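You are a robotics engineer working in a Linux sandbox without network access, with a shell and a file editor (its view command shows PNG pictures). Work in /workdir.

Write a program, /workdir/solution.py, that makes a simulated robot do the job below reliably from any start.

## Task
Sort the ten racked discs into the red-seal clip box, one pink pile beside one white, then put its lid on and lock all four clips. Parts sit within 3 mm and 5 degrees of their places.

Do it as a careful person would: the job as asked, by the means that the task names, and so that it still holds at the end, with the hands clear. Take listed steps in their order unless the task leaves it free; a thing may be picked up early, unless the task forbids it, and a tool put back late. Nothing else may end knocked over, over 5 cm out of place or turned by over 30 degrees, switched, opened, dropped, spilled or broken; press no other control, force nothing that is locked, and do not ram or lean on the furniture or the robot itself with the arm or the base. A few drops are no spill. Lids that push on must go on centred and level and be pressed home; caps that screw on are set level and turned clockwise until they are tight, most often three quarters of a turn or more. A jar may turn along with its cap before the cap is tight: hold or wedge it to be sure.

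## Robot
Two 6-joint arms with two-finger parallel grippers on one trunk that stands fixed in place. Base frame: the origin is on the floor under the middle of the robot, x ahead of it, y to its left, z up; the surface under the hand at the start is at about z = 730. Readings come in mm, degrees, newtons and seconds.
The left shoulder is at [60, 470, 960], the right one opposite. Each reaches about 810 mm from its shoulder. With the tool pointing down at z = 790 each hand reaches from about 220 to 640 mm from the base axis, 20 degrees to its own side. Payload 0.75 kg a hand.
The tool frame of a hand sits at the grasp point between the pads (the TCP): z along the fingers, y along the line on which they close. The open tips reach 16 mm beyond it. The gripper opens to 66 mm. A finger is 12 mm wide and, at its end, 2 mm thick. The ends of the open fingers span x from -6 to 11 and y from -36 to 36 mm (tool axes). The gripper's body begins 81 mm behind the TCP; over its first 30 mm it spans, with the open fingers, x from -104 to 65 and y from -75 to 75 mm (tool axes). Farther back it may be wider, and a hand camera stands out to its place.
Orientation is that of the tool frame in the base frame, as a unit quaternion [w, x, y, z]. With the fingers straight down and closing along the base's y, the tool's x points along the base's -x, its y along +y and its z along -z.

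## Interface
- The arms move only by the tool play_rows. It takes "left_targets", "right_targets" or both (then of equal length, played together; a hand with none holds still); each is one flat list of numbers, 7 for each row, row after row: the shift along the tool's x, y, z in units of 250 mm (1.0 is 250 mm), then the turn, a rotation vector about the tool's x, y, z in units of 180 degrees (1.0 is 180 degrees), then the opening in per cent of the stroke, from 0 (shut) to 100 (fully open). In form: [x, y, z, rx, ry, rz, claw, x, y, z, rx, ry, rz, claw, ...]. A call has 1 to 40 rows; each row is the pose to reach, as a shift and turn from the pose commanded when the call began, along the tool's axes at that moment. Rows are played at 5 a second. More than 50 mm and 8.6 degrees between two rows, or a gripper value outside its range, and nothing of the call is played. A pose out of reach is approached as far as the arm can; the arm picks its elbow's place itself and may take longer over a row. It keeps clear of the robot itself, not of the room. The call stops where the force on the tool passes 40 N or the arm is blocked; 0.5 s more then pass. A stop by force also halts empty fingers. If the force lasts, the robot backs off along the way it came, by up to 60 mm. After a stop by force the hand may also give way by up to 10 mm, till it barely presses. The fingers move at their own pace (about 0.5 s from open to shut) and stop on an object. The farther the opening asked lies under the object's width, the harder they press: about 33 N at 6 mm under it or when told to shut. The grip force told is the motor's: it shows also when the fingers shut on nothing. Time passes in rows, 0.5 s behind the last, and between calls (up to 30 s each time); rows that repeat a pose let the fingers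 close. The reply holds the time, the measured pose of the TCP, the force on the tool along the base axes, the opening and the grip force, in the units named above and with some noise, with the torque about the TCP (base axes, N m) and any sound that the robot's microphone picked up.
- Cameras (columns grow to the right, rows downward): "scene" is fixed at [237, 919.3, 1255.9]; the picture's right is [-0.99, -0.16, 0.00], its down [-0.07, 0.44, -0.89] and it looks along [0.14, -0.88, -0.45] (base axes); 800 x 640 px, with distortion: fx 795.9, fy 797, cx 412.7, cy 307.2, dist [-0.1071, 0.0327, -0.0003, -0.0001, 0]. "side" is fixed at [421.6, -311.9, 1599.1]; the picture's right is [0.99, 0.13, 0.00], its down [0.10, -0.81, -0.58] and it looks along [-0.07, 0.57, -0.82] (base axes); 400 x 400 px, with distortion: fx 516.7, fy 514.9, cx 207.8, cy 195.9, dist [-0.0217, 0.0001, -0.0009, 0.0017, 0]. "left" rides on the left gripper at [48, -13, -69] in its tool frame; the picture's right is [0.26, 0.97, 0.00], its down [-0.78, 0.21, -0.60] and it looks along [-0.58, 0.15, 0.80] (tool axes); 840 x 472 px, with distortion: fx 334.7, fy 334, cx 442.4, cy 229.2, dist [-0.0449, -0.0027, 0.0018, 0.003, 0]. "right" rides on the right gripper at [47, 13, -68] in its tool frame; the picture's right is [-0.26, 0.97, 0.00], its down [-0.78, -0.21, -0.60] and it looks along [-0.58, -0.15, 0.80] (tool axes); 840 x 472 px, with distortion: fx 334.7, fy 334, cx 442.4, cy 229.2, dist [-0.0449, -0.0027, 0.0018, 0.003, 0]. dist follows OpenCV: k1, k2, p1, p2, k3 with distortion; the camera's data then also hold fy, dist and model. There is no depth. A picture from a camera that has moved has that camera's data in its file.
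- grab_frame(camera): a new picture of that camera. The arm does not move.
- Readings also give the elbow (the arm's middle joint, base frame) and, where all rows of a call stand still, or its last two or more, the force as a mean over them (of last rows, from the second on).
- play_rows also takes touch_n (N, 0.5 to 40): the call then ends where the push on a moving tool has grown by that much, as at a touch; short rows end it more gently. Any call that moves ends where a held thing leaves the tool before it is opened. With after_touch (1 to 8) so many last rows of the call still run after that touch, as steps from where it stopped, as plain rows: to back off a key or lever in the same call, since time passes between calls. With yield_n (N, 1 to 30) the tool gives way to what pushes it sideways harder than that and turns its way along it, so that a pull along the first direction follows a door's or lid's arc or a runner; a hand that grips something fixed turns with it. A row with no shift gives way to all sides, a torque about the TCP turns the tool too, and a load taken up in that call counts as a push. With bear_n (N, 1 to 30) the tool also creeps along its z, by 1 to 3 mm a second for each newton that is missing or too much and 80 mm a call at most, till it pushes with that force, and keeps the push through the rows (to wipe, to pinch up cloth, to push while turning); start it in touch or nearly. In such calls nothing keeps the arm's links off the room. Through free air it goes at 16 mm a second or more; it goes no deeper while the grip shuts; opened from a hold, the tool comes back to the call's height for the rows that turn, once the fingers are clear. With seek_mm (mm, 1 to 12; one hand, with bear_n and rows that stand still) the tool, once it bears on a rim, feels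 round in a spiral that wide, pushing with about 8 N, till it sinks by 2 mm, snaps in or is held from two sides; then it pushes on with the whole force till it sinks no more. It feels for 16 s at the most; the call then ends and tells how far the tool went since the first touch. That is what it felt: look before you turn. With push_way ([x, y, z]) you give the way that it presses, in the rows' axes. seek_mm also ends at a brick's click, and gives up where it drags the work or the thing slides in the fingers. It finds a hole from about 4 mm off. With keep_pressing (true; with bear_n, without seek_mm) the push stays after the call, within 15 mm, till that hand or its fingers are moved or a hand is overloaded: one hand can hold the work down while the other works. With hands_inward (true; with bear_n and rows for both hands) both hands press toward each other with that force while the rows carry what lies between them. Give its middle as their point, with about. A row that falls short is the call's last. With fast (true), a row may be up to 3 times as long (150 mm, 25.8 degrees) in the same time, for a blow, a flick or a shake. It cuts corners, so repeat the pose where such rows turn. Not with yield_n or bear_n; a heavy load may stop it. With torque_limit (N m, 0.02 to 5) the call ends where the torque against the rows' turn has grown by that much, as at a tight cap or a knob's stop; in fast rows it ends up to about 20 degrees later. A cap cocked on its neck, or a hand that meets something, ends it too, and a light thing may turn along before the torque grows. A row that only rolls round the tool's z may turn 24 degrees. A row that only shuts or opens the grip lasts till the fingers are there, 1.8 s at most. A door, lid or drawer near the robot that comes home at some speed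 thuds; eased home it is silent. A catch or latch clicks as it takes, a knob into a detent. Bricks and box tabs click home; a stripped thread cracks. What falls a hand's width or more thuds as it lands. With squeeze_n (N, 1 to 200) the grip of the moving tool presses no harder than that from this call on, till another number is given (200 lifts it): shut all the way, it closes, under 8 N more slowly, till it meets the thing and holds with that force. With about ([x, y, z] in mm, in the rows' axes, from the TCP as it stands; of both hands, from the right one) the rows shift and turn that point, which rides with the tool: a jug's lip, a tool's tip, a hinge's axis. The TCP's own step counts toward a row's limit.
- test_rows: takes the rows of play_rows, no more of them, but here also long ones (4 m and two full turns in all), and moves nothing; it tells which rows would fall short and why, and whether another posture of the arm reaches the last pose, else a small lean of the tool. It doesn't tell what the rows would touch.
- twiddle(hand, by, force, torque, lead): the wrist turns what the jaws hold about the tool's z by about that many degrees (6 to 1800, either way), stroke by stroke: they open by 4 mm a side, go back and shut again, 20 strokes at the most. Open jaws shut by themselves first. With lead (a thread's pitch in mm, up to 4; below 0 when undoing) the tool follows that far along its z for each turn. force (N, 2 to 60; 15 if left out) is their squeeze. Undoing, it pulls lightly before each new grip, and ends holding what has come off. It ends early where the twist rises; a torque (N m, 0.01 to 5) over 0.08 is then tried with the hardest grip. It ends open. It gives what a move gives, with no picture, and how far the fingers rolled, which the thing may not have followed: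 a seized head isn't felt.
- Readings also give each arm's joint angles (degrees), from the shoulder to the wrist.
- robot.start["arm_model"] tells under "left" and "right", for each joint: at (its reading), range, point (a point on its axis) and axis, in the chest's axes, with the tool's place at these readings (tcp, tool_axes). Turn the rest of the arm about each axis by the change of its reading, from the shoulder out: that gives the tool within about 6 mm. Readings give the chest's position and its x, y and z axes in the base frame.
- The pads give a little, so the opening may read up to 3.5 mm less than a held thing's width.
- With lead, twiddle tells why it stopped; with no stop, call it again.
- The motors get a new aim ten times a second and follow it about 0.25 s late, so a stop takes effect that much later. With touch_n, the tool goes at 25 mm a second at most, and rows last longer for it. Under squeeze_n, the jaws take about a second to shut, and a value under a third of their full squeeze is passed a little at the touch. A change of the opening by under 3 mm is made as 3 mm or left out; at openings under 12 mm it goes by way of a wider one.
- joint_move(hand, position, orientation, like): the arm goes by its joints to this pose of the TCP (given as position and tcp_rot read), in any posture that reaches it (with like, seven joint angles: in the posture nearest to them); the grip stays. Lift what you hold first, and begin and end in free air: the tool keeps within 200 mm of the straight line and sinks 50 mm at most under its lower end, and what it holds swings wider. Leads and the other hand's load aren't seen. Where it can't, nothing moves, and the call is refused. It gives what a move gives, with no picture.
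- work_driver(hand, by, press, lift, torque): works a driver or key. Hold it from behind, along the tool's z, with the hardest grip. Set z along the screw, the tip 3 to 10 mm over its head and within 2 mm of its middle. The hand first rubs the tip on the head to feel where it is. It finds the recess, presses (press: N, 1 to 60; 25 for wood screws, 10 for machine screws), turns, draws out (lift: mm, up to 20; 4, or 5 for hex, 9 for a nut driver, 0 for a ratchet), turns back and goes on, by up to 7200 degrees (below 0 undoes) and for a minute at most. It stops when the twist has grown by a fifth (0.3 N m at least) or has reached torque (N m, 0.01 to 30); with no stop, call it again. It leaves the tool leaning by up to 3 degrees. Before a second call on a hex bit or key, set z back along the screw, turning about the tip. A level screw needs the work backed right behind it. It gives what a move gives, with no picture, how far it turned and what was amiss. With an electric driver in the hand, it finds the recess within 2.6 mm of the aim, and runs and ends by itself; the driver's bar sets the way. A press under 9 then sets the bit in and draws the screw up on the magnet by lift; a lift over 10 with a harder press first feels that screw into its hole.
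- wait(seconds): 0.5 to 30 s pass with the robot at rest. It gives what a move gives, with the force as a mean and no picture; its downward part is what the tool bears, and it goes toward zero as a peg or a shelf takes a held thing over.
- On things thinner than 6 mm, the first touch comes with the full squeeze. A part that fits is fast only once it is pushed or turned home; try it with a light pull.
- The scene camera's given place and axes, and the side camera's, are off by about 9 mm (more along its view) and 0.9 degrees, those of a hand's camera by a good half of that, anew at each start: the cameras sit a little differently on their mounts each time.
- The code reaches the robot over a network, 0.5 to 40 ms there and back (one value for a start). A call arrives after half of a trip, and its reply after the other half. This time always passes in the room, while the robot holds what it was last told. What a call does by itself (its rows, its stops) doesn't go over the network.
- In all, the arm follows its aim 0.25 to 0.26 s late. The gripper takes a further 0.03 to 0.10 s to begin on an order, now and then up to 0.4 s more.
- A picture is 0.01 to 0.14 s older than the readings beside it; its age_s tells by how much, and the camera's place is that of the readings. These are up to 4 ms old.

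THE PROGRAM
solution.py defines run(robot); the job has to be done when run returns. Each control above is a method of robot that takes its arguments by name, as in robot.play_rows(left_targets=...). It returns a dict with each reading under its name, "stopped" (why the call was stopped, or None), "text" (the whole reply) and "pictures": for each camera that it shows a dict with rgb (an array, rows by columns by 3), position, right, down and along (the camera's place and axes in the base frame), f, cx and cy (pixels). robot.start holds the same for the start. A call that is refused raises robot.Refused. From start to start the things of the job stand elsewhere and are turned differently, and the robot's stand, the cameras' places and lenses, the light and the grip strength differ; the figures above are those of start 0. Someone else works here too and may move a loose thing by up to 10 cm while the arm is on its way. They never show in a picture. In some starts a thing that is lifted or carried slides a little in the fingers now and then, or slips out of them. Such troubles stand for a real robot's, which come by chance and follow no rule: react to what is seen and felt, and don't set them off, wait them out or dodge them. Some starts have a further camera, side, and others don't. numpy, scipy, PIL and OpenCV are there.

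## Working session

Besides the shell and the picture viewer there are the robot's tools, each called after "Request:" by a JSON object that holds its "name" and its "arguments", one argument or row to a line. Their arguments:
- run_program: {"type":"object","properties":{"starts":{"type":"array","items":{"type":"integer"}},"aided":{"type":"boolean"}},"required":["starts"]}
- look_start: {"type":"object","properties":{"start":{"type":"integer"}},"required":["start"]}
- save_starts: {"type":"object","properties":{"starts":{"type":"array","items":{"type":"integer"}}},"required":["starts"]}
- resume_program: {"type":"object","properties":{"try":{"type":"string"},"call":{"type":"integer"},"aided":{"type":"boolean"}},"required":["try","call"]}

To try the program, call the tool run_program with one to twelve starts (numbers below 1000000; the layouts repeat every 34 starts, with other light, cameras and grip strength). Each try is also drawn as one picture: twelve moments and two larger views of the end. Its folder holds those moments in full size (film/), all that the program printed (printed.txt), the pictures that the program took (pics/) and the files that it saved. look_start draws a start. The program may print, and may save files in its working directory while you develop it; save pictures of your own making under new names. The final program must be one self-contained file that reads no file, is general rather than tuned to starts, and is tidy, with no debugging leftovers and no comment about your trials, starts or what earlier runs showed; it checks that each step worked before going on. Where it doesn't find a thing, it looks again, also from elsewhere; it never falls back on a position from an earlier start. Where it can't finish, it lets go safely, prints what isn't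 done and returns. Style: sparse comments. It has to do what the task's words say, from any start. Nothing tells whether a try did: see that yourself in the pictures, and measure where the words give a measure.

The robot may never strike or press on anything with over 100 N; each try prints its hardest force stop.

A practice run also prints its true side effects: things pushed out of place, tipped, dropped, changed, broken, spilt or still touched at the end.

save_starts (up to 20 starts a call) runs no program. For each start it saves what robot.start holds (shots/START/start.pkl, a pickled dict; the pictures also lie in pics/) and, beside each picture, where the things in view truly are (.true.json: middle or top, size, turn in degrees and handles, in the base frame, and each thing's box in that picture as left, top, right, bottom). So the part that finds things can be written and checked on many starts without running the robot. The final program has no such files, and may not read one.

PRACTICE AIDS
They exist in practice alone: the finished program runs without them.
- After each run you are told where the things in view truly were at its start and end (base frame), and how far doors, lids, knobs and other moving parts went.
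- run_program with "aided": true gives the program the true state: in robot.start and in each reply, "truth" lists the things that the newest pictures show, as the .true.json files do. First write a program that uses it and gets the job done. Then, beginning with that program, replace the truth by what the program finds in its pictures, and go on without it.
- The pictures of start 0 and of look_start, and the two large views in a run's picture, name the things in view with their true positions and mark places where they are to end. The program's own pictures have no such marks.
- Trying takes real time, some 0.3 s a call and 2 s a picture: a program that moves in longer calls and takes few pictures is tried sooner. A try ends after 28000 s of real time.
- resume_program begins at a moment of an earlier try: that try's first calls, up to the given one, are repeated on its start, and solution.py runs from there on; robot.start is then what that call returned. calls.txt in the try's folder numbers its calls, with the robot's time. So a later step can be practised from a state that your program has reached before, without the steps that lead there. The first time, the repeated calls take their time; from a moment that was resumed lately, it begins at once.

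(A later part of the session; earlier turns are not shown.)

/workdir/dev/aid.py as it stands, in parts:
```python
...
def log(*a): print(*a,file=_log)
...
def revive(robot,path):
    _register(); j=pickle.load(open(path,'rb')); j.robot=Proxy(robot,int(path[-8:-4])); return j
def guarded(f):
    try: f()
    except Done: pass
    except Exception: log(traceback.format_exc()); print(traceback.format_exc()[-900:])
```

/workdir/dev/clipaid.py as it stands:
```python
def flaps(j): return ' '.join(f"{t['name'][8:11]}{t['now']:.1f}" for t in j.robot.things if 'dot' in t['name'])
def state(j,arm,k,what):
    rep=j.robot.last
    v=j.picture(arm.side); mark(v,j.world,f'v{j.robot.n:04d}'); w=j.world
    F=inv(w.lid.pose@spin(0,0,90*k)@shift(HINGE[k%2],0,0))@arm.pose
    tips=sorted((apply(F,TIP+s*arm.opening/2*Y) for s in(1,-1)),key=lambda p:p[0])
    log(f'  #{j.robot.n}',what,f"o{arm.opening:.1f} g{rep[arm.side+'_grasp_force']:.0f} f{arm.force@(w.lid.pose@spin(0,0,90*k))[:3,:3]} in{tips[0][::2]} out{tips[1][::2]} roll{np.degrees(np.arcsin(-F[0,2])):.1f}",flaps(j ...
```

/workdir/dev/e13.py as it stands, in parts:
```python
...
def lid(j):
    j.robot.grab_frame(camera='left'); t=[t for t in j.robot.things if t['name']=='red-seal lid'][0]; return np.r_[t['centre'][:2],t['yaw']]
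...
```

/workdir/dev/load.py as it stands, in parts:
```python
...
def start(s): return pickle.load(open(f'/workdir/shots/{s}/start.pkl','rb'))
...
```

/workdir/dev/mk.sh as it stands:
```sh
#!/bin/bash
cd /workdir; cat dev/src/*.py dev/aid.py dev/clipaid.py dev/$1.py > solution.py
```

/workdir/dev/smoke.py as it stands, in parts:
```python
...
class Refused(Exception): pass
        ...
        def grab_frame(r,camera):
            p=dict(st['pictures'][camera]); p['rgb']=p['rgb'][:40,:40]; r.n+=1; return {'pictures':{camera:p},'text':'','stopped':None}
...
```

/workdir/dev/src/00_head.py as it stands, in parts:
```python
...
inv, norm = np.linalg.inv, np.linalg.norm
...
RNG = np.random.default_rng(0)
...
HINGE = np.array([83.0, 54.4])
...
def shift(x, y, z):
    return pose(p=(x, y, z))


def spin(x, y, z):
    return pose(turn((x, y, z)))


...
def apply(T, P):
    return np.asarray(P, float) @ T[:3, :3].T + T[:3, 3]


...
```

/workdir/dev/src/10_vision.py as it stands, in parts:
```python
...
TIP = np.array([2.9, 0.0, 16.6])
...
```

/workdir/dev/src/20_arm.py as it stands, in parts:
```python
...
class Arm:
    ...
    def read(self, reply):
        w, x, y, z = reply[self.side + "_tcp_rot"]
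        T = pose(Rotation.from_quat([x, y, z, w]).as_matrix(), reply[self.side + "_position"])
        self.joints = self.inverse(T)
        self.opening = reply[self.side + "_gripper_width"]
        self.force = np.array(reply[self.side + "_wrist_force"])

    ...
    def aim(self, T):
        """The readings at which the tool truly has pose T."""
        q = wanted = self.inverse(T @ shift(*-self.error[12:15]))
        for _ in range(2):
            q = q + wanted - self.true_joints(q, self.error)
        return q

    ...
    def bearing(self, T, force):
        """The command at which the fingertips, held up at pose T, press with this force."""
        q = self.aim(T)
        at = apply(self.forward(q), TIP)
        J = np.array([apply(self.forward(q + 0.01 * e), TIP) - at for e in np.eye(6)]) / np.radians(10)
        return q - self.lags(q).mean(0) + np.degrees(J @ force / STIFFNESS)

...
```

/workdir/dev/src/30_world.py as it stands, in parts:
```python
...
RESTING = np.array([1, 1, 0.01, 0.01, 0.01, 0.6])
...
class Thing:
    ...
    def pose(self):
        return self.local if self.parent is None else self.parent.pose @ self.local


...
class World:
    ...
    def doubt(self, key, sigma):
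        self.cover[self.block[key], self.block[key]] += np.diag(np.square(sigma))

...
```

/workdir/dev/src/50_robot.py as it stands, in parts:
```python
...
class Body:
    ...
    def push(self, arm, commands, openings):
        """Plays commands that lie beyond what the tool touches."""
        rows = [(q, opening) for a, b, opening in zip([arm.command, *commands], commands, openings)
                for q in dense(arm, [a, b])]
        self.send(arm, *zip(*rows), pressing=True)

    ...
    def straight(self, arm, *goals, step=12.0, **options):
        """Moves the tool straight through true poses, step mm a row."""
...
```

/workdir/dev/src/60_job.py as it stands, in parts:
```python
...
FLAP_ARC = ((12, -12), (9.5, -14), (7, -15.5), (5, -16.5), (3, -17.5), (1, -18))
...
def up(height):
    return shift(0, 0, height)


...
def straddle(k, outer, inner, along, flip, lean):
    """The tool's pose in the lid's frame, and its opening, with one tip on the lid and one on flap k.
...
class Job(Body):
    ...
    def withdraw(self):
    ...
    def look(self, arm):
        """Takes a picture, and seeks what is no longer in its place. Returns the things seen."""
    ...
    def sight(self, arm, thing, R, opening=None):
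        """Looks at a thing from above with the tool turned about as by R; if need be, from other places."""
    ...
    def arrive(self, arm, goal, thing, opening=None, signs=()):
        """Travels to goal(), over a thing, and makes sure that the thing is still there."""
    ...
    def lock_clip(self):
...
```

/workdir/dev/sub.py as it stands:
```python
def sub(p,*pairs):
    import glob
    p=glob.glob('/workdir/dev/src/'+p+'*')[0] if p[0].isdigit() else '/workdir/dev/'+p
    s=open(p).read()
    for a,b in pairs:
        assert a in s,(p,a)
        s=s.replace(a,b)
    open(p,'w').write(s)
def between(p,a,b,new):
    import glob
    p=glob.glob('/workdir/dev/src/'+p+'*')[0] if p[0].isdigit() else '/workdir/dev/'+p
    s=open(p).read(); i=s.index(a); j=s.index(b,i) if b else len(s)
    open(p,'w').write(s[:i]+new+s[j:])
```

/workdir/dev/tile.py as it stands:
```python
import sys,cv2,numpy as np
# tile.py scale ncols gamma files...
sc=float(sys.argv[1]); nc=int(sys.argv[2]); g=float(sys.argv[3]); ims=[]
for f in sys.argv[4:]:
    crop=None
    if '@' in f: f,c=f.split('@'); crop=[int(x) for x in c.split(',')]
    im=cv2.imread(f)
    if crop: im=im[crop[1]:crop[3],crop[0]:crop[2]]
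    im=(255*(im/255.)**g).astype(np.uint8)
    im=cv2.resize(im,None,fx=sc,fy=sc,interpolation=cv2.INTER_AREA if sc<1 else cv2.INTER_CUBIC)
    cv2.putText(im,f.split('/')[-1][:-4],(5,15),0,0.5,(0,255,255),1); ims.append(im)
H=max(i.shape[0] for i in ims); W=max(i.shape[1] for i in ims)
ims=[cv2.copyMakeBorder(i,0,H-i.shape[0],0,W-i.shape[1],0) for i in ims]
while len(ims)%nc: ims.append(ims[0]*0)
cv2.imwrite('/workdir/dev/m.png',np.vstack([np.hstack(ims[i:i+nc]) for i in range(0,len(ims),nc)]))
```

View /workdir/dev/m.png

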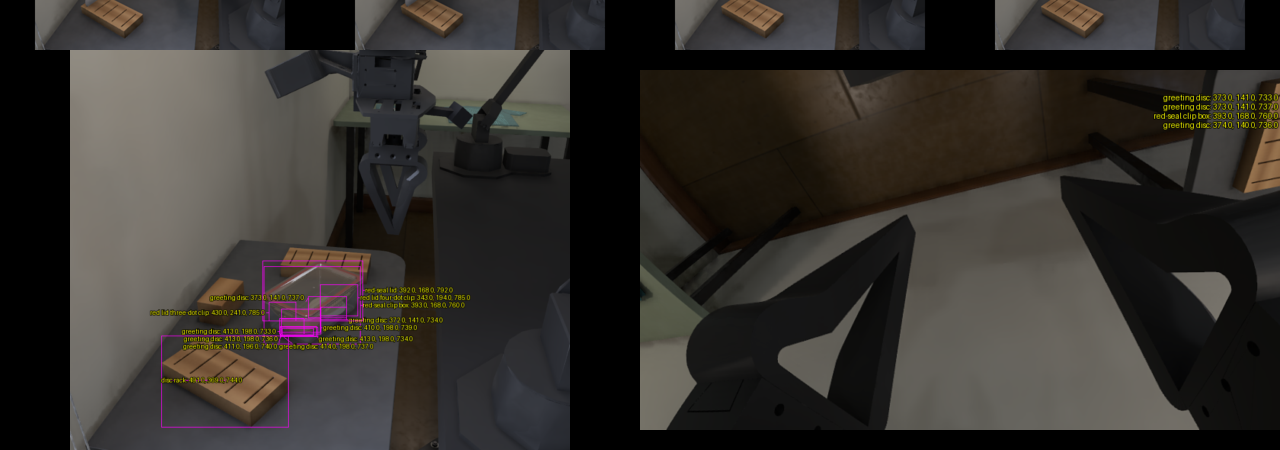

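```bash
cd /workdir; cat > dev/jolt.py <<'EOF'
class E(Dbg):
    def take(s,reply): s.robot.last=reply; super().take(reply)
    def st(j,arm,k,what):
        rep=j.robot.last; j.robot.grab_frame(camera=arm.side); w=j.world; T=j.robot.things
        if what=='touch': j.L0=w.lid.pose@spin(0,0,90*k)
        F=inv(j.L0@shift(HINGE[k%2],0,0))@arm.pose; R=j.L0[:3,:3]
        tips=sorted((apply(F,TIP+s*arm.opening/2*Y) for s in(1,-1)),key=lambda p:p[0])
        b=np.mean([t['centre'] for t in T if t['name'].startswith('red-seal')],0)@R
        ds=np.array(sorted((t['centre'] for t in T if t['name']=='greeting disc'),key=lambda c:c[2]))@R
        if what=='touch': j.b0,j.d0,j.nd=b,ds.mean(0) if len(ds) else 0,len(ds)
        d=(ds.mean(0)-j.d0-(b-j.b0))[0] if len(ds)==j.nd>0 else np.nan
        fl=[t['now'] for t in T if 'dot' in t['name'] and norm(np.array(t['pivot'])-apply(j.L0,(HINGE[k%2],0,0)))<25]
        log(f"J {what} o{arm.opening:.1f} g{rep[arm.side+'_grasp_force']:.0f} in{tips[0][0]:.1f},{tips[0][2]:.1f} out{tips[1][0]:.1f},{tips[1][2]:.1f} box{(b-j.b0)[0]:.1f} slip{d:.1f} f{fl[0] if fl else -1:.0f}",'CLICK'*('click' in rep['text']))
def resumed(robot):
    run,n=min(STATES,key=lambda k:norm(np.r_[robot.start['time_s']-STATES[k]]))
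    j=revive(robot,f'/workdir/runs/{run}/s{n:04d}.pkl'); j.__class__=E; j.nt=0; return j
STATES={('042_start7',437):573,('042_start0',355):459,('042_start21',373):489}
def clips(j,n=4):
    def go():
        for _ in range(n):
            if j.open_clips:
                try: j.lock_clip()
                except Trouble as e: log('J TROUBLE',e)
    guarded(go)
EOF
cat dev/jolt.py > dev/e16.py; cat >> dev/e16.py <<'EOF'
def squeeze_flap(self, arm, k, plan):
        L, clicks = self.world.lid.pose, self.clicks
        outward = (L @ spin(0, 0, 90 * k))[:3, 0]; log('J',arm.side,k,plan); self.st(arm,k,'touch')
        def stage(outer, inner, press):
            grip, width = straddle(k, outer, inner, *plan[1:])
            return arm.bearing(L @ grip, -press * (Z + (12 - outer[0]) / 90 * outward)), width
        commands, widths = zip(*(stage(outer, plan[0], press) for outer, press in
                                 zip(FLAP_ARC[:1] * 2 + FLAP_ARC, (5, 10, 14, 17, 20, 20, 20, 20))))
        commands=commands + commands[-1:] * 2; widths=[*widths, *widths[-1] - np.array([3, 6])]
        for a,b in ((0,3),(3,6),(6,8),(8,9),(9,10)):
            if self.clicks == clicks: self.push(arm,commands[a:b],widths[a:b]); self.st(arm,k,f'r{b}')
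        for depth, press in ((20, 22), (21.5, 24), (22.5, 25)):
                if self.clicks == clicks:
                    inner = 2 - np.sqrt(max(arm.opening, 32) ** 2 - (depth - 2) ** 2)
                    command = stage((2, -depth), inner, press)[0]
                    self.push(arm, [(arm.command + command) / 2] + [command] * 2, [arm.opening - 6.5] * 3); self.st(arm,k,f'fin')
        self.push(arm, [arm.command] * 2, [arm.opening + 6] * 2); self.st(arm,k,'open')
        self.straight(arm, arm.pose @ up(-45), step=9); self.st(arm,k,'up')
        return self.clicks > clicks
E.squeeze_flap=squeeze_flap
def run(robot): clips(resumed(robot))
EOF
dev/mk.sh e16
```

```text
(no output)
```

Request:
{"name": "resume_program", "arguments": {
  "try": "042_start7",
  "call": 437,
  "aided": true
}}

```text
start 7: the program ran to its end; ended at 693 s after 96 calls; force stops 0; side effects: none; picture: runs/045_start7/film.png
truly, at the start (base frame, mm): red-seal clip box middle [284.0, 128.0, 760.0], turned -117.0 degrees; greeting disc middle [242.0, 355.0, 775.0], turned -107.0 degrees; greeting disc middle [276.0, 344.0, 775.0], turned -107.0 degrees; greeting disc middle [310.0, 333.0, 775.0], turned -107.0 degrees; greeting disc middle [345.0, 323.0, 775.0], turned -107.0 degrees; greeting disc middle [379.0, 312.0, 775.0], turned -107.0 degrees; greeting disc middle [328.0, -128.0, 775.0], turned -83.0 degrees; greeting disc middle [364.0, -124.0, 775.0], turned -83.0 degrees; greeting disc middle [400.0, -119.0, 775.0], turned -83.0 degrees; greeting disc middle [436.0, -115.0, 775.0], turned -83.0 degrees; greeting disc middle [471.0, -111.0, 775.0], turned -83.0 degrees; red-seal lid middle [457.0, 100.0, 776.0], turned -82.0 degrees; red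 lid three-dot clip middle [443.0, 191.0, 780.0], turned to 0.0 degrees (shut 90.0, open 0.0); disc rack middle [310.0, 333.0, 744.0], turned -107.0 degrees; red lid four-dot clip middle [393.0, 90.0, 780.0], turned to 0.0 degrees (shut 90.0, open 0.0); red lid one-dot clip middle [470.0, 8.0, 780.0], turned to 0.0 degrees (shut 90.0, open 0.0)
truly, at the end (base frame, mm): red-seal clip box middle [281.0, 133.0, 760.0], turned -115.0 degrees; greeting disc middle [295.0, 165.0, 733.0], turned -32.0 degrees; greeting disc middle [266.0, 102.0, 735.0], turned -18.0 degrees; greeting disc middle [295.0, 166.0, 736.0], turned 162.0 degrees; greeting disc middle [295.0, 166.0, 734.0], turned 163.0 degrees; greeting disc middle [266.0, 102.0, 733.0], turned 148.0 degrees; greeting disc middle [266.0, 102.0, 736.0], turned -49.0 degrees; greeting disc middle [295.0, 166.0, 737.0], turned -3.0 degrees; greeting disc middle [267.0, 102.0, 737.0], turned -49.0 degrees; greeting disc middle [296.0, 165.0, 739.0], turned 11.0 degrees; greeting disc middle [296.0, 165.0, 740.0], turned 150.0 degrees; red-seal lid middle [281.0, 134.0, 792.0], turned -115.0 degrees; red lid three-dot clip middle [316.0, 209.0, 785.0], turned to 90.0 degrees (shut 90.0, open 0.0); red lid four-dot clip middle [231.0, 157.0, 785.0], turned to 90.0 degrees (shut 90.0, open 0.0); red lid two-dot clip middle [331.0, 110.0, 785.0], turned to 90.0 degrees (shut 90.0, open 0.0); disc rack middle [307.0, 335.0, 744.0], turned -107.0 degrees
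truly, parts that move: red lid three-dot clip turns from 90 (shut) to 0 (open) degrees: 0 at the start, 0 to 90 on the way, 90 at the end; red lid four-dot clip turns from 90 (shut) to 0 (open) degrees: 0 at the start, 0 to 90 on the way, 90 at the end; red lid one-dot clip turns from 90 (shut) to 0 (open) degrees: 0 at the start, 0 to 90 on the way, 90 at the end; red lid two-dot clip turns from 90 (shut) to 0 (open) degrees: 0 at the start, 0 to 90 on the way, 90 at the end
```

```bash
cd /workdir; grep "^J\|Error\|line" runs/045_start7/log.txt | cut -c3-200
```

```text
right 2 (-48, 0, -90, 0)
touch o60.8 g0 in-48.5,-0.8 out11.5,-10.6 box0.0 slip0.0 f50 
r3 o61.4 g1 in-48.8,-1.0 out11.8,-11.0 box0.0 slip0.0 f51 
r6 o56.7 g6 in-48.4,-1.3 out6.3,-15.9 box0.5 slip-0.1 f73 
r8 o54.2 g8 in-48.4,-1.3 out3.3,-17.5 box0.5 slip-0.1 f83 
r9 o52.7 g14 in-48.2,-1.2 out1.9,-17.5 box0.9 slip-0.0 f88 
r10 o50.0 g16 in-46.6,-1.2 out1.0,-16.5 box0.9 slip0.0 f90 CLICK
open o57.2 g4 in-49.9,-1.2 out4.6,-18.5 box-2.2 slip-0.3 f90 
up o56.2 g0 in-37.5,41.6 out16.0,24.3 box-0.4 slip-0.2 f90 
right 3 (-48, 0, 90, -20)
touch o61.2 g0 in-48.1,1.2 out12.3,-8.8 box0.0 slip0.0 f54 
r3 o61.6 g1 in-47.8,0.8 out12.9,-9.3 box-0.2 slip0.2 f54 
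r6 o56.0 g2 in-48.3,0.7 out5.9,-13.5 box-0.5 slip0.4 f78 
r8 o53.6 g7 in-48.5,0.5 out2.7,-15.3 box-0.5 slip0.0 f88 
r9 o52.7 g12 in-48.8,0.6 out1.4,-15.2 box-1.1 slip0.3 f90 CLICK
open o59.4 g2 in-52.8,0.6 out3.7,-17.7 box-4.9 slip2.7 f90 
up o58.7 g0 in-39.3,41.5 out16.5,23.2 box-4.5 slip2.3 f90 
left 0 (-48, 0, -90, 0)
touch o61.0 g0 in-48.9,-1.0 out11.2,-11.2 box0.0 slip0.0 f53 
r3 o61.4 g1 in-48.8,-1.5 out11.8,-11.7 box0.0 slip-0.0 f53 
r6 o55.6 g2 in-48.6,-1.5 out5.1,-15.8 box0.0 slip-0.0 f79 
r8 o53.8 g6 in-48.8,-1.5 out2.5,-17.7 box0.0 slip-0.0 f86 
r9 o52.7 g13 in-49.0,-1.8 out1.2,-18.0 box-0.4 slip0.0 f89 
r10 o51.8 g20 in-48.9,-1.7 out0.4,-17.6 box-0.9 slip0.1 f90 CLICK
open o58.3 g0 in-52.0,-0.0 out3.4,-18.2 box-2.7 slip0.8 f90 
up o58.3 g0 in-38.9,43.8 out16.6,25.7 box-2.7 slip0.8 f90 
left 1 (-48, -30.5, -90, 40)
touch o61.2 g0 in-46.7,2.4 out13.5,-8.2 box0.0 slip0.0 f51 
r3 o61.0 g0 in-46.7,1.8 out13.0,-10.3 box-0.7 slip0.6 f52 
r6 o56.5 g6 in-47.3,1.4 out6.3,-15.8 box-1.1 slip0.5 f71 
r8 o52.7 g5 in-47.5,1.4 out1.7,-17.2 box-1.8 slip0.6 f86 
r9 o52.0 g10 in-47.8,1.5 out0.6,-17.1 box-2.2 slip0.8 f88 
r10 o51.5 g18 in-48.2,1.7 out-0.3,-16.8 box-2.0 slip0.1 f90 CLICK
open o58.3 g4 in-52.5,1.5 out2.0,-19.0 box-6.3 slip3.2 f90 
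up o57.4 g0 in-41.7,34.6 out11.9,14.3 box-4.3 slip3.6 f90 
```

```bash
cd /workdir; python3 - <<'EOF'
s=open('/workdir/dev/e16.py').read()
s=s.replace("for a,b in ((0,3),(3,6),(6,8),(8,9),(9,10)):","for a,b in ((0,10),):").replace("[arm.opening + 6] * 2","[arm.opening + 0.5] * 2")
open('/workdir/dev/e17.py','w').write(s)
EOF
dev/mk.sh e17
```

```text
(no output)
```

Request:
{"name": "resume_program", "arguments": {
  "try": "042_start7",
  "call": 437,
  "aided": true
}}

```text
start 7: the program ran to its end; ended at 672 s after 63 calls; force stops 0; side effects: none; picture: runs/046_start7/film.png
truly, at the start (base frame, mm): red-seal clip box middle [284.0, 128.0, 760.0], turned -117.0 degrees; greeting disc middle [242.0, 355.0, 775.0], turned -107.0 degrees; greeting disc middle [276.0, 344.0, 775.0], turned -107.0 degrees; greeting disc middle [310.0, 333.0, 775.0], turned -107.0 degrees; greeting disc middle [345.0, 323.0, 775.0], turned -107.0 degrees; greeting disc middle [379.0, 312.0, 775.0], turned -107.0 degrees; greeting disc middle [328.0, -128.0, 775.0], turned -83.0 degrees; greeting disc middle [364.0, -124.0, 775.0], turned -83.0 degrees; greeting disc middle [400.0, -119.0, 775.0], turned -83.0 degrees; greeting disc middle [436.0, -115.0, 775.0], turned -83.0 degrees; greeting disc middle [471.0, -111.0, 775.0], turned -83.0 degrees; red-seal lid middle [457.0, 100.0, 776.0], turned -82.0 degrees; red lid three-dot clip middle [443.0, 191.0, 780.0], turned to 0.0 degrees (shut 90.0, open 0.0); disc rack middle [310.0, 333.0, 744.0], turned -107.0 degrees; red lid four-dot clip middle [393.0, 90.0, 780.0], turned to 0.0 degrees (shut 90.0, open 0.0); red lid one-dot clip middle [470.0, 8.0, 780.0], turned to 0.0 degrees (shut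 90.0, open 0.0)
truly, at the end (base frame, mm): red-seal clip box middle [278.0, 129.0, 760.0], turned -116.0 degrees; greeting disc middle [263.0, 97.0, 735.0], turned -17.0 degrees; greeting disc middle [293.0, 161.0, 736.0], turned 162.0 degrees; greeting disc middle [263.0, 97.0, 733.0], turned 148.0 degrees; greeting disc middle [263.0, 96.0, 736.0], turned -48.0 degrees; greeting disc middle [292.0, 161.0, 737.0], turned -3.0 degrees; greeting disc middle [264.0, 96.0, 737.0], turned -49.0 degrees; greeting disc middle [294.0, 160.0, 739.0], turned 11.0 degrees; greeting disc middle [292.0, 158.0, 740.0], turned 151.0 degrees; red-seal lid middle [278.0, 129.0, 792.0], turned -115.0 degrees; red lid three-dot clip middle [313.0, 204.0, 785.0], turned to 90.0 degrees (shut 90.0, open 0.0); red lid four-dot clip middle [228.0, 153.0, 785.0], turned to 90.0 degrees (shut 90.0, open 0.0); red lid two-dot clip middle [328.0, 106.0, 785.0], turned to 90.0 degrees (shut 90.0, open 0.0); disc rack middle [307.0, 335.0, 744.0], turned -107.0 degrees; red lid one-dot clip middle [242.0, 54.0, 785.0], turned to 90.0 degrees (shut 90.0, open 0.0); lid block middle [457.0, 100.0, 752.0], turned -82.0 degrees
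truly, parts that move: red lid three-dot clip turns from 90 (shut) to 0 (open) degrees: 0 at the start, 0 to 90 on the way, 90 at the end; red lid four-dot clip turns from 90 (shut) to 0 (open) degrees: 0 at the start, 0 to 90 on the way, 90 at the end; red lid one-dot clip turns from 90 (shut) to 0 (open) degrees: 0 at the start, 0 to 90 on the way, 90 at the end; red lid two-dot clip turns from 90 (shut) to 0 (open) degrees: 0 at the start, 0 to 90 on the way, 90 at the end
```

Request:
{"name": "resume_program", "arguments": {
  "try": "042_start0",
  "call": 355,
  "aided": true
}}

```text
start 0: the program ran to its end; ended at 542 s after 67 calls; force stops 0; side effects: none; picture: runs/047_start0/film.png
truly, at the start (base frame, mm): red-seal clip box middle [394.0, 158.0, 760.0], turned -133.0 degrees; greeting disc middle [428.0, 398.0, 775.0], turned -115.0 degrees; greeting disc middle [461.0, 383.0, 775.0], turned -115.0 degrees; greeting disc middle [494.0, 368.0, 775.0], turned -115.0 degrees; greeting disc middle [526.0, 353.0, 775.0], turned -115.0 degrees; greeting disc middle [559.0, 338.0, 775.0], turned -115.0 degrees; greeting disc middle [327.0, -4.0, 775.0], turned -90.0 degrees; greeting disc middle [363.0, -4.0, 775.0], turned -90.0 degrees; greeting disc middle [399.0, -4.0, 775.0], turned -90.0 degrees; greeting disc middle [435.0, -5.0, 775.0], turned -90.0 degrees; greeting disc middle [471.0, -5.0, 775.0], turned -90.0 degrees; red-seal lid middle [564.0, 180.0, 776.0], turned -96.0 degrees; disc rack middle [399.0, -4.0, 744.0], turned -90.0 degrees; disc rack middle [494.0, 368.0, 744.0], turned -115.0 degrees; red lid one-dot clip middle [554.0, 88.0, 780.0], turned to 0.0 degrees (shut 90.0, open 0.0); red lid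 four-dot clip middle [500.0, 187.0, 780.0], turned to 0.0 degrees (shut 90.0, open 0.0)
truly, at the end (base frame, mm): red-seal clip box middle [386.0, 170.0, 760.0], turned -123.0 degrees; greeting disc middle [412.0, 195.0, 733.0], turned 146.0 degrees; greeting disc middle [368.0, 141.0, 734.0], turned 145.0 degrees; greeting disc middle [411.0, 196.0, 734.0], turned 143.0 degrees; greeting disc middle [411.0, 196.0, 736.0], turned 143.0 degrees; greeting disc middle [369.0, 141.0, 737.0], turned 7.0 degrees; greeting disc middle [369.0, 140.0, 733.0], turned -20.0 degrees; greeting disc middle [412.0, 196.0, 737.0], turned -41.0 degrees; greeting disc middle [371.0, 139.0, 736.0], turned -36.0 degrees; greeting disc middle [405.0, 192.0, 739.0], turned -36.0 degrees; greeting disc middle [406.0, 190.0, 740.0], turned -23.0 degrees; red-seal lid middle [386.0, 170.0, 792.0], turned -123.0 degrees; red lid four-dot clip middle [339.0, 200.0, 785.0], turned to 90.0 degrees (shut 90.0, open 0.0); red lid one-dot clip middle [341.0, 100.0, 785.0], turned to 90.0 degrees (shut 90.0, open 0.0); red lid three-dot clip middle [431.0, 239.0, 785.0], turned to 90.0 degrees (shut 90.0, open 0.0); red lid two-dot clip middle [432.0, 139.0, 785.0], turned to 90.0 degrees (shut 90.0, open 0.0)
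truly, parts that move: red lid one-dot clip turns from 90 (shut) to 0 (open) degrees: 0 at the start, 0 to 90 on the way, 90 at the end; red lid four-dot clip turns from 90 (shut) to 0 (open) degrees: 0 at the start, 0 to 90 on the way, 90 at the end; red lid three-dot clip turns from 90 (shut) to 0 (open) degrees: 0 at the start, 0 to 90 on the way, 90 at the end; red lid two-dot clip turns from 90 (shut) to 0 (open) degrees: 0 at the start, 0 to 90 on the way, 90 at the end
```

```bash
cd /workdir; grep -h "^J\|Error\|line" runs/046_start7/log.txt runs/047_start0/log.txt | grep -v touch | cut -c3-200
```

```text
right 2 (-48, 0, -90, 0)
r10 o50.0 g15 in-46.4,-1.3 out1.2,-16.6 box1.1 slip0.0 f90 CLICK
open o51.7 g4 in-47.2,-1.2 out1.9,-17.2 box0.5 slip1.2 f90 
up o50.2 g0 in-32.1,40.2 out15.7,25.0 box4.0 slip1.2 f90 
right 3 (-48, 0, 90, -20)
r10 o50.8 g19 in-47.0,0.5 out1.5,-14.6 box-0.7 slip-0.2 f90 CLICK
open o52.0 g3 in-51.2,0.4 out-1.7,-15.6 box-5.0 slip2.8 f90 
up o51.1 g0 in-39.1,40.6 out9.6,25.1 box-4.8 slip2.8 f90 
left 0 (-48, 0, -90, 0)
r10 o50.8 g16 in-47.7,-1.8 out0.6,-17.5 box-0.4 slip-0.1 f90 CLICK
open o52.0 g3 in-50.7,-1.7 out-1.3,-17.9 box-3.1 slip0.9 f90 
up o51.1 g0 in-36.2,40.9 out12.3,24.8 box-1.5 slip1.0 f90 
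left 1 (-48, -30.5, -90, 40)
r10 o51.5 g20 in-48.4,1.4 out-0.2,-16.6 box-1.8 slip0.0 f90 CLICK
open o53.5 g4 in-51.7,1.4 out-1.7,-17.3 box-5.2 slip2.6 f90 
up o52.2 g0 in-42.1,36.2 out6.6,17.7 box-4.8 slip2.7 f90 
left 2 (-48, 0, 90, 0)
r10 o50.8 g18 in-48.9,-1.8 out-0.5,-17.1 box-0.7 slip0.4 f90 CLICK
open o52.2 g3 in-51.3,-2.0 out-1.6,-18.0 box-3.2 slip-0.1 f90 
up o51.4 g0 in-35.5,40.7 out13.3,24.7 box-3.3 slip-0.4 f90 
left 0 (-48, 0, -90, 0)
r10 o50.8 g19 in-48.0,-1.7 out0.4,-17.2 box-0.7 slip0.1 f90 CLICK
open o52.2 g3 in-52.3,-1.6 out-2.6,-17.7 box-4.2 slip-2.8 f90 
up o51.4 g0 in-38.0,41.1 out10.8,25.1 box-4.9 slip-1.8 f90 
left 3 (-48, 0, -90, 0)
r10 o51.2 g20 in-47.4,-1.6 out1.4,-17.1 box-1.0 slip0.4 f90 CLICK
open o53.2 g5 in-51.3,-1.7 out-0.9,-18.5 box-4.2 slip2.5 f90 
up o51.6 g0 in-37.4,38.7 out11.5,22.3 box-4.2 slip2.5 f90 
left 1 (-48, 0, 90, 0)
r10 o49.0 g10 in-47.0,-2.1 out-0.5,-17.3 box1.1 slip-0.3 f85 
fin o46.2 g11 in-44.7,-1.6 out-1.7,-18.6 box1.4 slip-0.5 f90 CLICK
open o47.8 g5 in-42.7,-1.6 out1.8,-19.0 box2.8 slip-1.2 f90 
up o46.2 g0 in-25.9,40.3 out17.1,23.3 box7.4 slip-1.3 f90 
```

```bash
cd /workdir; python3 - <<'EOF'
s=open('/workdir/dev/e17.py').read()
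s=s.replace("self.push(arm, [arm.command] * 2, [arm.opening + 0.5] * 2)","self.push(arm, list(np.linspace(arm.command, arm.bearing(arm.pose, 2*Z), 9)[1:]), [arm.asked] * 8)")
open('/workdir/dev/e17.py','w').write(s)
s=open('/workdir/dev/jolt.py').read()
EOF
sed -i 's/slip{d:.1f} f/slip{d:.1f} top{(ds[-1]-ds.mean(0))[:2] if len(ds) else 0} f/' dev/e17.py dev/jolt.py; dev/mk.sh e17
```

```text
(no output)
```

Request:
{"name": "resume_program", "arguments": {
  "try": "042_start0",
  "call": 355,
  "aided": true
}}

```text
start 0: the program ran to its end; ended at 541 s after 65 calls; force stops 1, the hardest at 40 N; side effects: none; picture: runs/048_start0/film.png
truly, at the start (base frame, mm): red-seal clip box middle [394.0, 158.0, 760.0], turned -133.0 degrees; greeting disc middle [428.0, 398.0, 775.0], turned -115.0 degrees; greeting disc middle [461.0, 383.0, 775.0], turned -115.0 degrees; greeting disc middle [494.0, 368.0, 775.0], turned -115.0 degrees; greeting disc middle [526.0, 353.0, 775.0], turned -115.0 degrees; greeting disc middle [559.0, 338.0, 775.0], turned -115.0 degrees; greeting disc middle [327.0, -4.0, 775.0], turned -90.0 degrees; greeting disc middle [363.0, -4.0, 775.0], turned -90.0 degrees; greeting disc middle [399.0, -4.0, 775.0], turned -90.0 degrees; greeting disc middle [435.0, -5.0, 775.0], turned -90.0 degrees; greeting disc middle [471.0, -5.0, 775.0], turned -90.0 degrees; red-seal lid middle [564.0, 180.0, 776.0], turned -96.0 degrees; disc rack middle [399.0, -4.0, 744.0], turned -90.0 degrees; disc rack middle [494.0, 368.0, 744.0], turned -115.0 degrees; red lid one-dot clip middle [554.0, 88.0, 780.0], turned to 0.0 degrees (shut 90.0, open 0.0); red lid four-dot clip middle [500.0, 187.0, 780.0], turned to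 0.0 degrees (shut 90.0, open 0.0)
truly, at the end (base frame, mm): red-seal clip box middle [397.0, 165.0, 760.0], turned -116.0 degrees; greeting disc middle [420.0, 194.0, 733.0], turned 156.0 degrees; greeting disc middle [385.0, 133.0, 734.0], turned 148.0 degrees; greeting disc middle [420.0, 193.0, 734.0], turned 154.0 degrees; greeting disc middle [420.0, 194.0, 736.0], turned 153.0 degrees; greeting disc middle [386.0, 133.0, 737.0], turned 10.0 degrees; greeting disc middle [386.0, 132.0, 733.0], turned -17.0 degrees; greeting disc middle [421.0, 194.0, 737.0], turned -32.0 degrees; greeting disc middle [386.0, 132.0, 736.0], turned -34.0 degrees; greeting disc middle [418.0, 194.0, 739.0], turned -26.0 degrees; greeting disc middle [420.0, 192.0, 740.0], turned -14.0 degrees; red-seal lid middle [397.0, 164.0, 792.0], turned -116.0 degrees; red lid four-dot clip middle [347.0, 189.0, 785.0], turned to 90.0 degrees (shut 90.0, open 0.0); red lid three-dot clip middle [433.0, 239.0, 785.0], turned to 90.0 degrees (shut 90.0, open 0.0); red lid one-dot clip middle [360.0, 90.0, 785.0], turned to 90.0 degrees (shut 90.0, open 0.0); red lid two-dot clip middle [446.0, 140.0, 785.0], turned to 90.0 degrees (shut 90.0, open 0.0)
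truly, parts that move: red lid one-dot clip turns from 90 (shut) to 0 (open) degrees: 0 at the start, 0 to 90 on the way, 90 at the end; red lid four-dot clip turns from 90 (shut) to 0 (open) degrees: 0 at the start, 0 to 90 on the way, 90 at the end; red lid two-dot clip turns from 90 (shut) to 0 (open) degrees: 0 at the start, 0 to 90 on the way, 90 at the end; red lid three-dot clip turns from 90 (shut) to 0 (open) degrees: 0 at the start, 0 to 90 on the way, 90 at the end
```

```bash
cd /workdir; grep -h "^J\|Error\|line" runs/048_start0/log.txt | grep -v touch | cut -c3-200 | sed -E 's/top\[[^]]*\]//'; ls runs/048_start0/pics | tail -7 | tr '\n' ' '; cd runs/048_start0/pics; python3 ../../../dev/tile.py 0.6 2 0.8 $(ls *.png | sort -n | tail -6 | head -4)
```

```text
left 2 (-48, 0, 90, 0)
r10 o49.6 g13 in-46.7,-1.9 out0.6,-16.8 box-0.7 slip0.1  f86 
fin o47.2 g12 in-44.5,-2.1 out-0.1,-18.4 box-0.7 slip0.1  f89 
fin o45.2 g13 in-42.4,-2.1 out-0.8,-19.7 box-1.0 slip0.4  f90 CLICK
open o41.8 g2 in-38.6,-1.7 out-0.2,-18.1 box-1.0 slip-0.1  f90 
up o41.2 g0 in-19.3,38.6 out18.6,22.4 box-1.0 slip-0.1  f90 
left 0 (-48, 0, -90, 0)
r10 o49.8 g14 in-47.2,-1.5 out0.3,-16.5 box-1.0 slip0.1  f90 CLICK
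open o47.2 g5 in-44.8,-1.2 out0.1,-15.5 box-1.0 slip-0.3  f90 
up o45.8 g0 in-31.4,40.1 out12.2,26.1 box-1.8 slip-0.9  f90 
left 3 (-48, 0, -90, 0)
r10 o51.2 g20 in-47.3,-1.5 out1.6,-16.9 box-0.7 slip0.3  f90 CLICK
TROUBLE the left arm did not get there (stopped in row 8 (left hand): the force on the tool passed its limit at 40 N (the readings are from after the stop); the commanded pose is now the measured on
left 1 (-48, 0, 90, 0)
r10 o48.0 g10 in-47.2,-1.6 out-1.6,-16.5 box0.7 slip0.0  f81 
fin o44.4 g10 in-43.0,-1.5 out-1.8,-17.9 box1.7 slip-0.2  f86 
fin o40.0 g9 in-38.6,-1.8 out-2.7,-19.3 box2.1 slipnan  f90 CLICK
open o48.0 g0 in-43.6,1.5 out-0.6,-19.9 box-0.4 slip0.0  f90 
up o38.0 g0 in-19.7,40.0 out14.3,23.0 box-0.4 slip0.0  f90 
459_left.png 461_left.json 461_left.png 463_left.json 463_left.png 464_left.json 464_left.png 
```

View /workdir/dev/m.png

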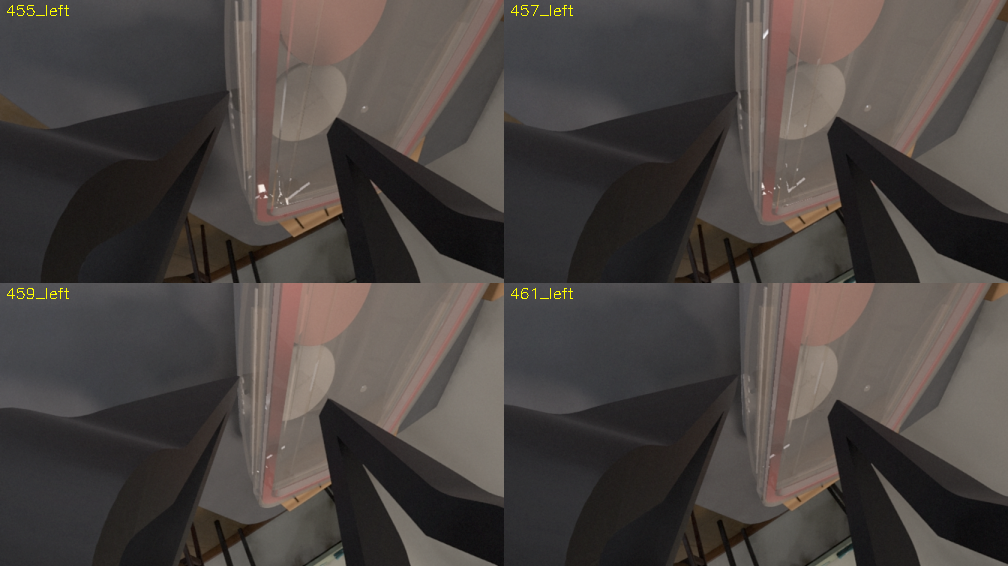

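```bash
cd /workdir; cat > /tmp/e.py <<'EOF'
exec(open('/workdir/dev/sub.py').read())
sub('60',('''        self.push(arm, [arm.command] * 2, [arm.opening + 6] * 2)
''','''        # Opening the fingers now would jerk the box and scatter the piles.
        self.push(arm, np.linspace(arm.command, arm.bearing(arm.pose, 0 * Z), 7)[1:], [arm.asked] * 6)
'''))
EOF
python3 /tmp/e.py; cat dev/jolt.py > dev/e18.py; cat >> dev/e18.py <<'EOF'
STATES={('042_start0',405):540}
E.save=lambda s,n:None
E.report=lambda *a:None
def tr(j):
    T=j.robot.things; b=[t for t in T if t['name']=='red-seal lid'][0]; ds=[t['centre'] for t in T if t['name']=='greeting disc']
    return np.array(b['centre']),b['yaw'],(np.mean(ds,0)-b['centre'] if len(ds)==10 else np.full(3,np.nan))
def run(robot):
    j=resumed(robot); w=j.world; arm=j.arms['left']
    def go():
        V=[(0,0),(0,12),(8,0),(8,12)]
        for i in range(120):
            yaw,lean=V[i%4]; k=(1,3)[(i//4)%2]
            try:
                G=[(abs(arm.aim(w.lid.pose@straddle(k,FLAP_ARC[0],-48,0,f,0)[0])[5]),f) for f in (90,-90)]
                plan=(-48,RNG.uniform(-5,5),min(G)[1]+yaw*RNG.choice((1,-1)),lean*RNG.choice((1,-1)))
                grip,width=straddle(k,FLAP_ARC[0],*plan)
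                if i%4==0: j.arrive(arm,lambda:up(45)@w.lid.pose@grip,w.lid,width)
                else: j.straight(arm,up(35)@w.lid.pose@grip,opening=width)
                b0,y0,d0=tr(j)
                j.straight(arm,up(12)@w.lid.pose@grip,w.lid.pose@grip,step=5); j.clicks=0
                class C(int):
                    def __eq__(a,b): return False
                j.clicks=C(0); _t=j.take
                j.take=lambda r:(_t(r),setattr(j,'clicks',C(0)))
                stop=''
                try: j.squeeze_flap(arm,k,plan)
                except Trouble as e: stop='STOP'; j.withdraw()
                del j.take
                w.doubt(w.lid,4*RESTING)
                if w.lid not in j.look(arm): j.sight(arm,w.lid,arm.pose[:3,:3])
                b,y,d=tr(j); log('K',i,k,yaw,lean,round(norm(b-b0),1),round((y-y0+90)%180-90),round(norm(d-d0),1),stop,b)
            except Trouble as e:
                log('K trouble',e); j.withdraw(); j.lost=False
    guarded(go)
EOF
dev/mk.sh e18
```

```text
(no output)
```

Request:
{"name": "resume_program", "arguments": {
  "try": "042_start0",
  "call": 405,
  "aided": true
}}

```text
start 0: the program ran to its end; ended at 2341 s after 751 calls; force stops 1, the hardest at 40 N; side effects: none; picture: runs/049_start0/film.png
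truly, at the start (base frame, mm): red-seal clip box middle [394.0, 158.0, 760.0], turned -133.0 degrees; greeting disc middle [428.0, 398.0, 775.0], turned -115.0 degrees; greeting disc middle [461.0, 383.0, 775.0], turned -115.0 degrees; greeting disc middle [494.0, 368.0, 775.0], turned -115.0 degrees; greeting disc middle [526.0, 353.0, 775.0], turned -115.0 degrees; greeting disc middle [559.0, 338.0, 775.0], turned -115.0 degrees; greeting disc middle [327.0, -4.0, 775.0], turned -90.0 degrees; greeting disc middle [363.0, -4.0, 775.0], turned -90.0 degrees; greeting disc middle [399.0, -4.0, 775.0], turned -90.0 degrees; greeting disc middle [435.0, -5.0, 775.0], turned -90.0 degrees; greeting disc middle [471.0, -5.0, 775.0], turned -90.0 degrees; red-seal lid middle [564.0, 180.0, 776.0], turned -96.0 degrees; disc rack middle [399.0, -4.0, 744.0], turned -90.0 degrees; disc rack middle [494.0, 368.0, 744.0], turned -115.0 degrees; red lid one-dot clip middle [554.0, 88.0, 780.0], turned to 0.0 degrees (shut 90.0, open 0.0); red lid four-dot clip middle [500.0, 187.0, 780.0], turned to 0.0 degrees (shut 90.0, open 0.0)
truly, at the end (base frame, mm): red-seal clip box middle [377.0, 133.0, 760.0], turned 11.0 degrees; greeting disc middle [342.0, 133.0, 733.0], turned -85.0 degrees; greeting disc middle [412.0, 137.0, 734.0], turned -119.0 degrees; greeting disc middle [342.0, 130.0, 734.0], turned -78.0 degrees; greeting disc middle [342.0, 130.0, 736.0], turned -80.0 degrees; greeting disc middle [413.0, 136.0, 737.0], turned 102.0 degrees; greeting disc middle [412.0, 139.0, 733.0], turned 77.0 degrees; greeting disc middle [343.0, 131.0, 737.0], turned 92.0 degrees; greeting disc middle [413.0, 136.0, 736.0], turned 56.0 degrees; greeting disc middle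 [348.0, 133.0, 739.0], turned 99.0 degrees; greeting disc middle [349.0, 135.0, 740.0], turned 110.0 degrees; red-seal lid middle [378.0, 132.0, 792.0], turned 11.0 degrees; red lid two-dot clip middle [368.0, 186.0, 785.0], turned to 90.0 degrees (shut 90.0, open 0.0); red lid one-dot clip middle [459.0, 148.0, 785.0], turned to 90.0 degrees (shut 90.0, open 0.0); red lid four-dot clip middle [389.0, 78.0, 785.0], turned to 90.0 degrees (shut 90.0, open 0.0); red lid three-dot clip middle [297.0, 117.0, 785.0], turned to 90.0 degrees (shut 90.0, open 0.0)
truly, parts that move: red lid one-dot clip turns from 90 (shut) to 0 (open) degrees: 0 at the start, 0 to 90 on the way, 90 at the end; red lid four-dot clip turns from 90 (shut) to 0 (open) degrees: 0 at the start, 0 to 90 on the way, 90 at the end; red lid two-dot clip turns from 90 (shut) to 0 (open) degrees: 0 at the start, 0 to 90 on the way, 90 at the end; red lid three-dot clip turns from 90 (shut) to 0 (open) degrees: 0 at the start, 0 to 90 on the way, 90 at the end
```

```bash
cd /workdir; cat > dev/kstat.py <<'EOF'
import sys,collections
D=collections.defaultdict(list)
for f in sys.argv[1:]:
  for l in open(f'/workdir/runs/{f}/log.txt'):
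    if l.startswith('K trouble') or 'Error' in l: print(l[:120].strip())
    elif l.startswith('K '):
        p=l.split(); D[p[3],p[4]].append(f"{float(p[5]):.0f}"+(f"r{p[6]}" if abs(int(p[6]))>2 else '')+(f"s{p[7]}" if float(p[7])>2 else '')+('!' if 'STOP' in l else '')); last=l
for k,v in D.items(): print(k,len(v),' '.join(v))
print(last)
EOF
python3 dev/kstat.py 049_start0
```

```text
('0', '0') 30 2 3 6r4 4r4 3 3 2 2r6 1 2 1 9r9 1 1 1 2 2 1 2 1 1 1 3 2 2 2 3r10 3 2 3
('0', '12') 30 4 3 3 3 4r7 2 2 2 1 3 3r6 1 2 5r5 2 2 1 0 1r5 1 0r4 3r7 2 1 4 1 1 2 1 2
('8', '0') 30 4 2 3 4r7 3 3 4 3r8 3 1 1 3r3 1 1 3 4r13 2 4 2 1 2 2 2 1 2 3 3 3 3 10r16
('8', '12') 30 4 2r4 5 2 3 5 3 4 2r4 2 2 1 1 5r6 1 2 2 1 3 2 1 1 2 2 2 2 3 2 2 8r6s4.1
K 119 3 8 12 7.6 6 4.1  [378. 132. 792.]
```

```bash
cd /workdir; grep "^K" runs/049_start0/log.txt | awk '{printf "%s:%s%s ", $3, $7, ($8=="nan"?"":"/"$8); if (NR%24==0) print ""}'; grep -n "stopped\|heard" runs/049_start0/log.txt | cut -c1-120 | head; grep -v grab runs/049_start0/calls.txt | tail -8 | cut -c1-160
```

```text
1:0 1:0 1:-2 1:1 3:0 3:0 3:-1 3:4 1:4 1:1 1:2 1:0 3:4 3:1 3:7 3:-1 1:1 1:7 1:2 1:0 3:0 3:1 3:-1 3:-1 
1:0 1:1 1:-2 1:-1 3:6 3:0 3:8 3:0 1:0 1:0 1:-1 1:4 3:0/0.1 3:1/0.7 3:0/0.6 3:0/0.9 1:0/0.3 1:6 1:1 1:0 3:9 3:0 3:3 3:0/0.2 
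1:0 1:0 1:0 1:0 3:0/0.9 3:5 3:0 3:6 1:0 1:0 1:1 1:-1 3:0 3:0 3:13 3:0 1:0 1:0 1:-1 1:1 3:0 3:0 3:0 3:0 
1:0 1:5 1:0 1:0 3:0 3:0 3:1 3:0 1:0 1:4 1:-1 1:0 3:0 3:7 3:-1 3:0 1:0 1:0 1:-1 1:0 3:0 3:0 3:-1 3:0 
1:-1 1:0 1:0 1:1 3:-1 3:0 3:-1 3:-1 1:10 1:0 1:0 1:0 3:-1 3:0 3:-2 3:1 1:0 1:-1 1:1 1:0 3:0 3:0 3:16 3:6/4.1 
1147 2322.5 s play_rows
1148 2324.2 s play_rows
1149 2326.0 s play_rows
1151 2327.4 s play_rows
1152 2329.7 s play_rows
1153 2337.4 s play_rows
1154 2339.1 s play_rows
1155 2341.0 s play_rows
```

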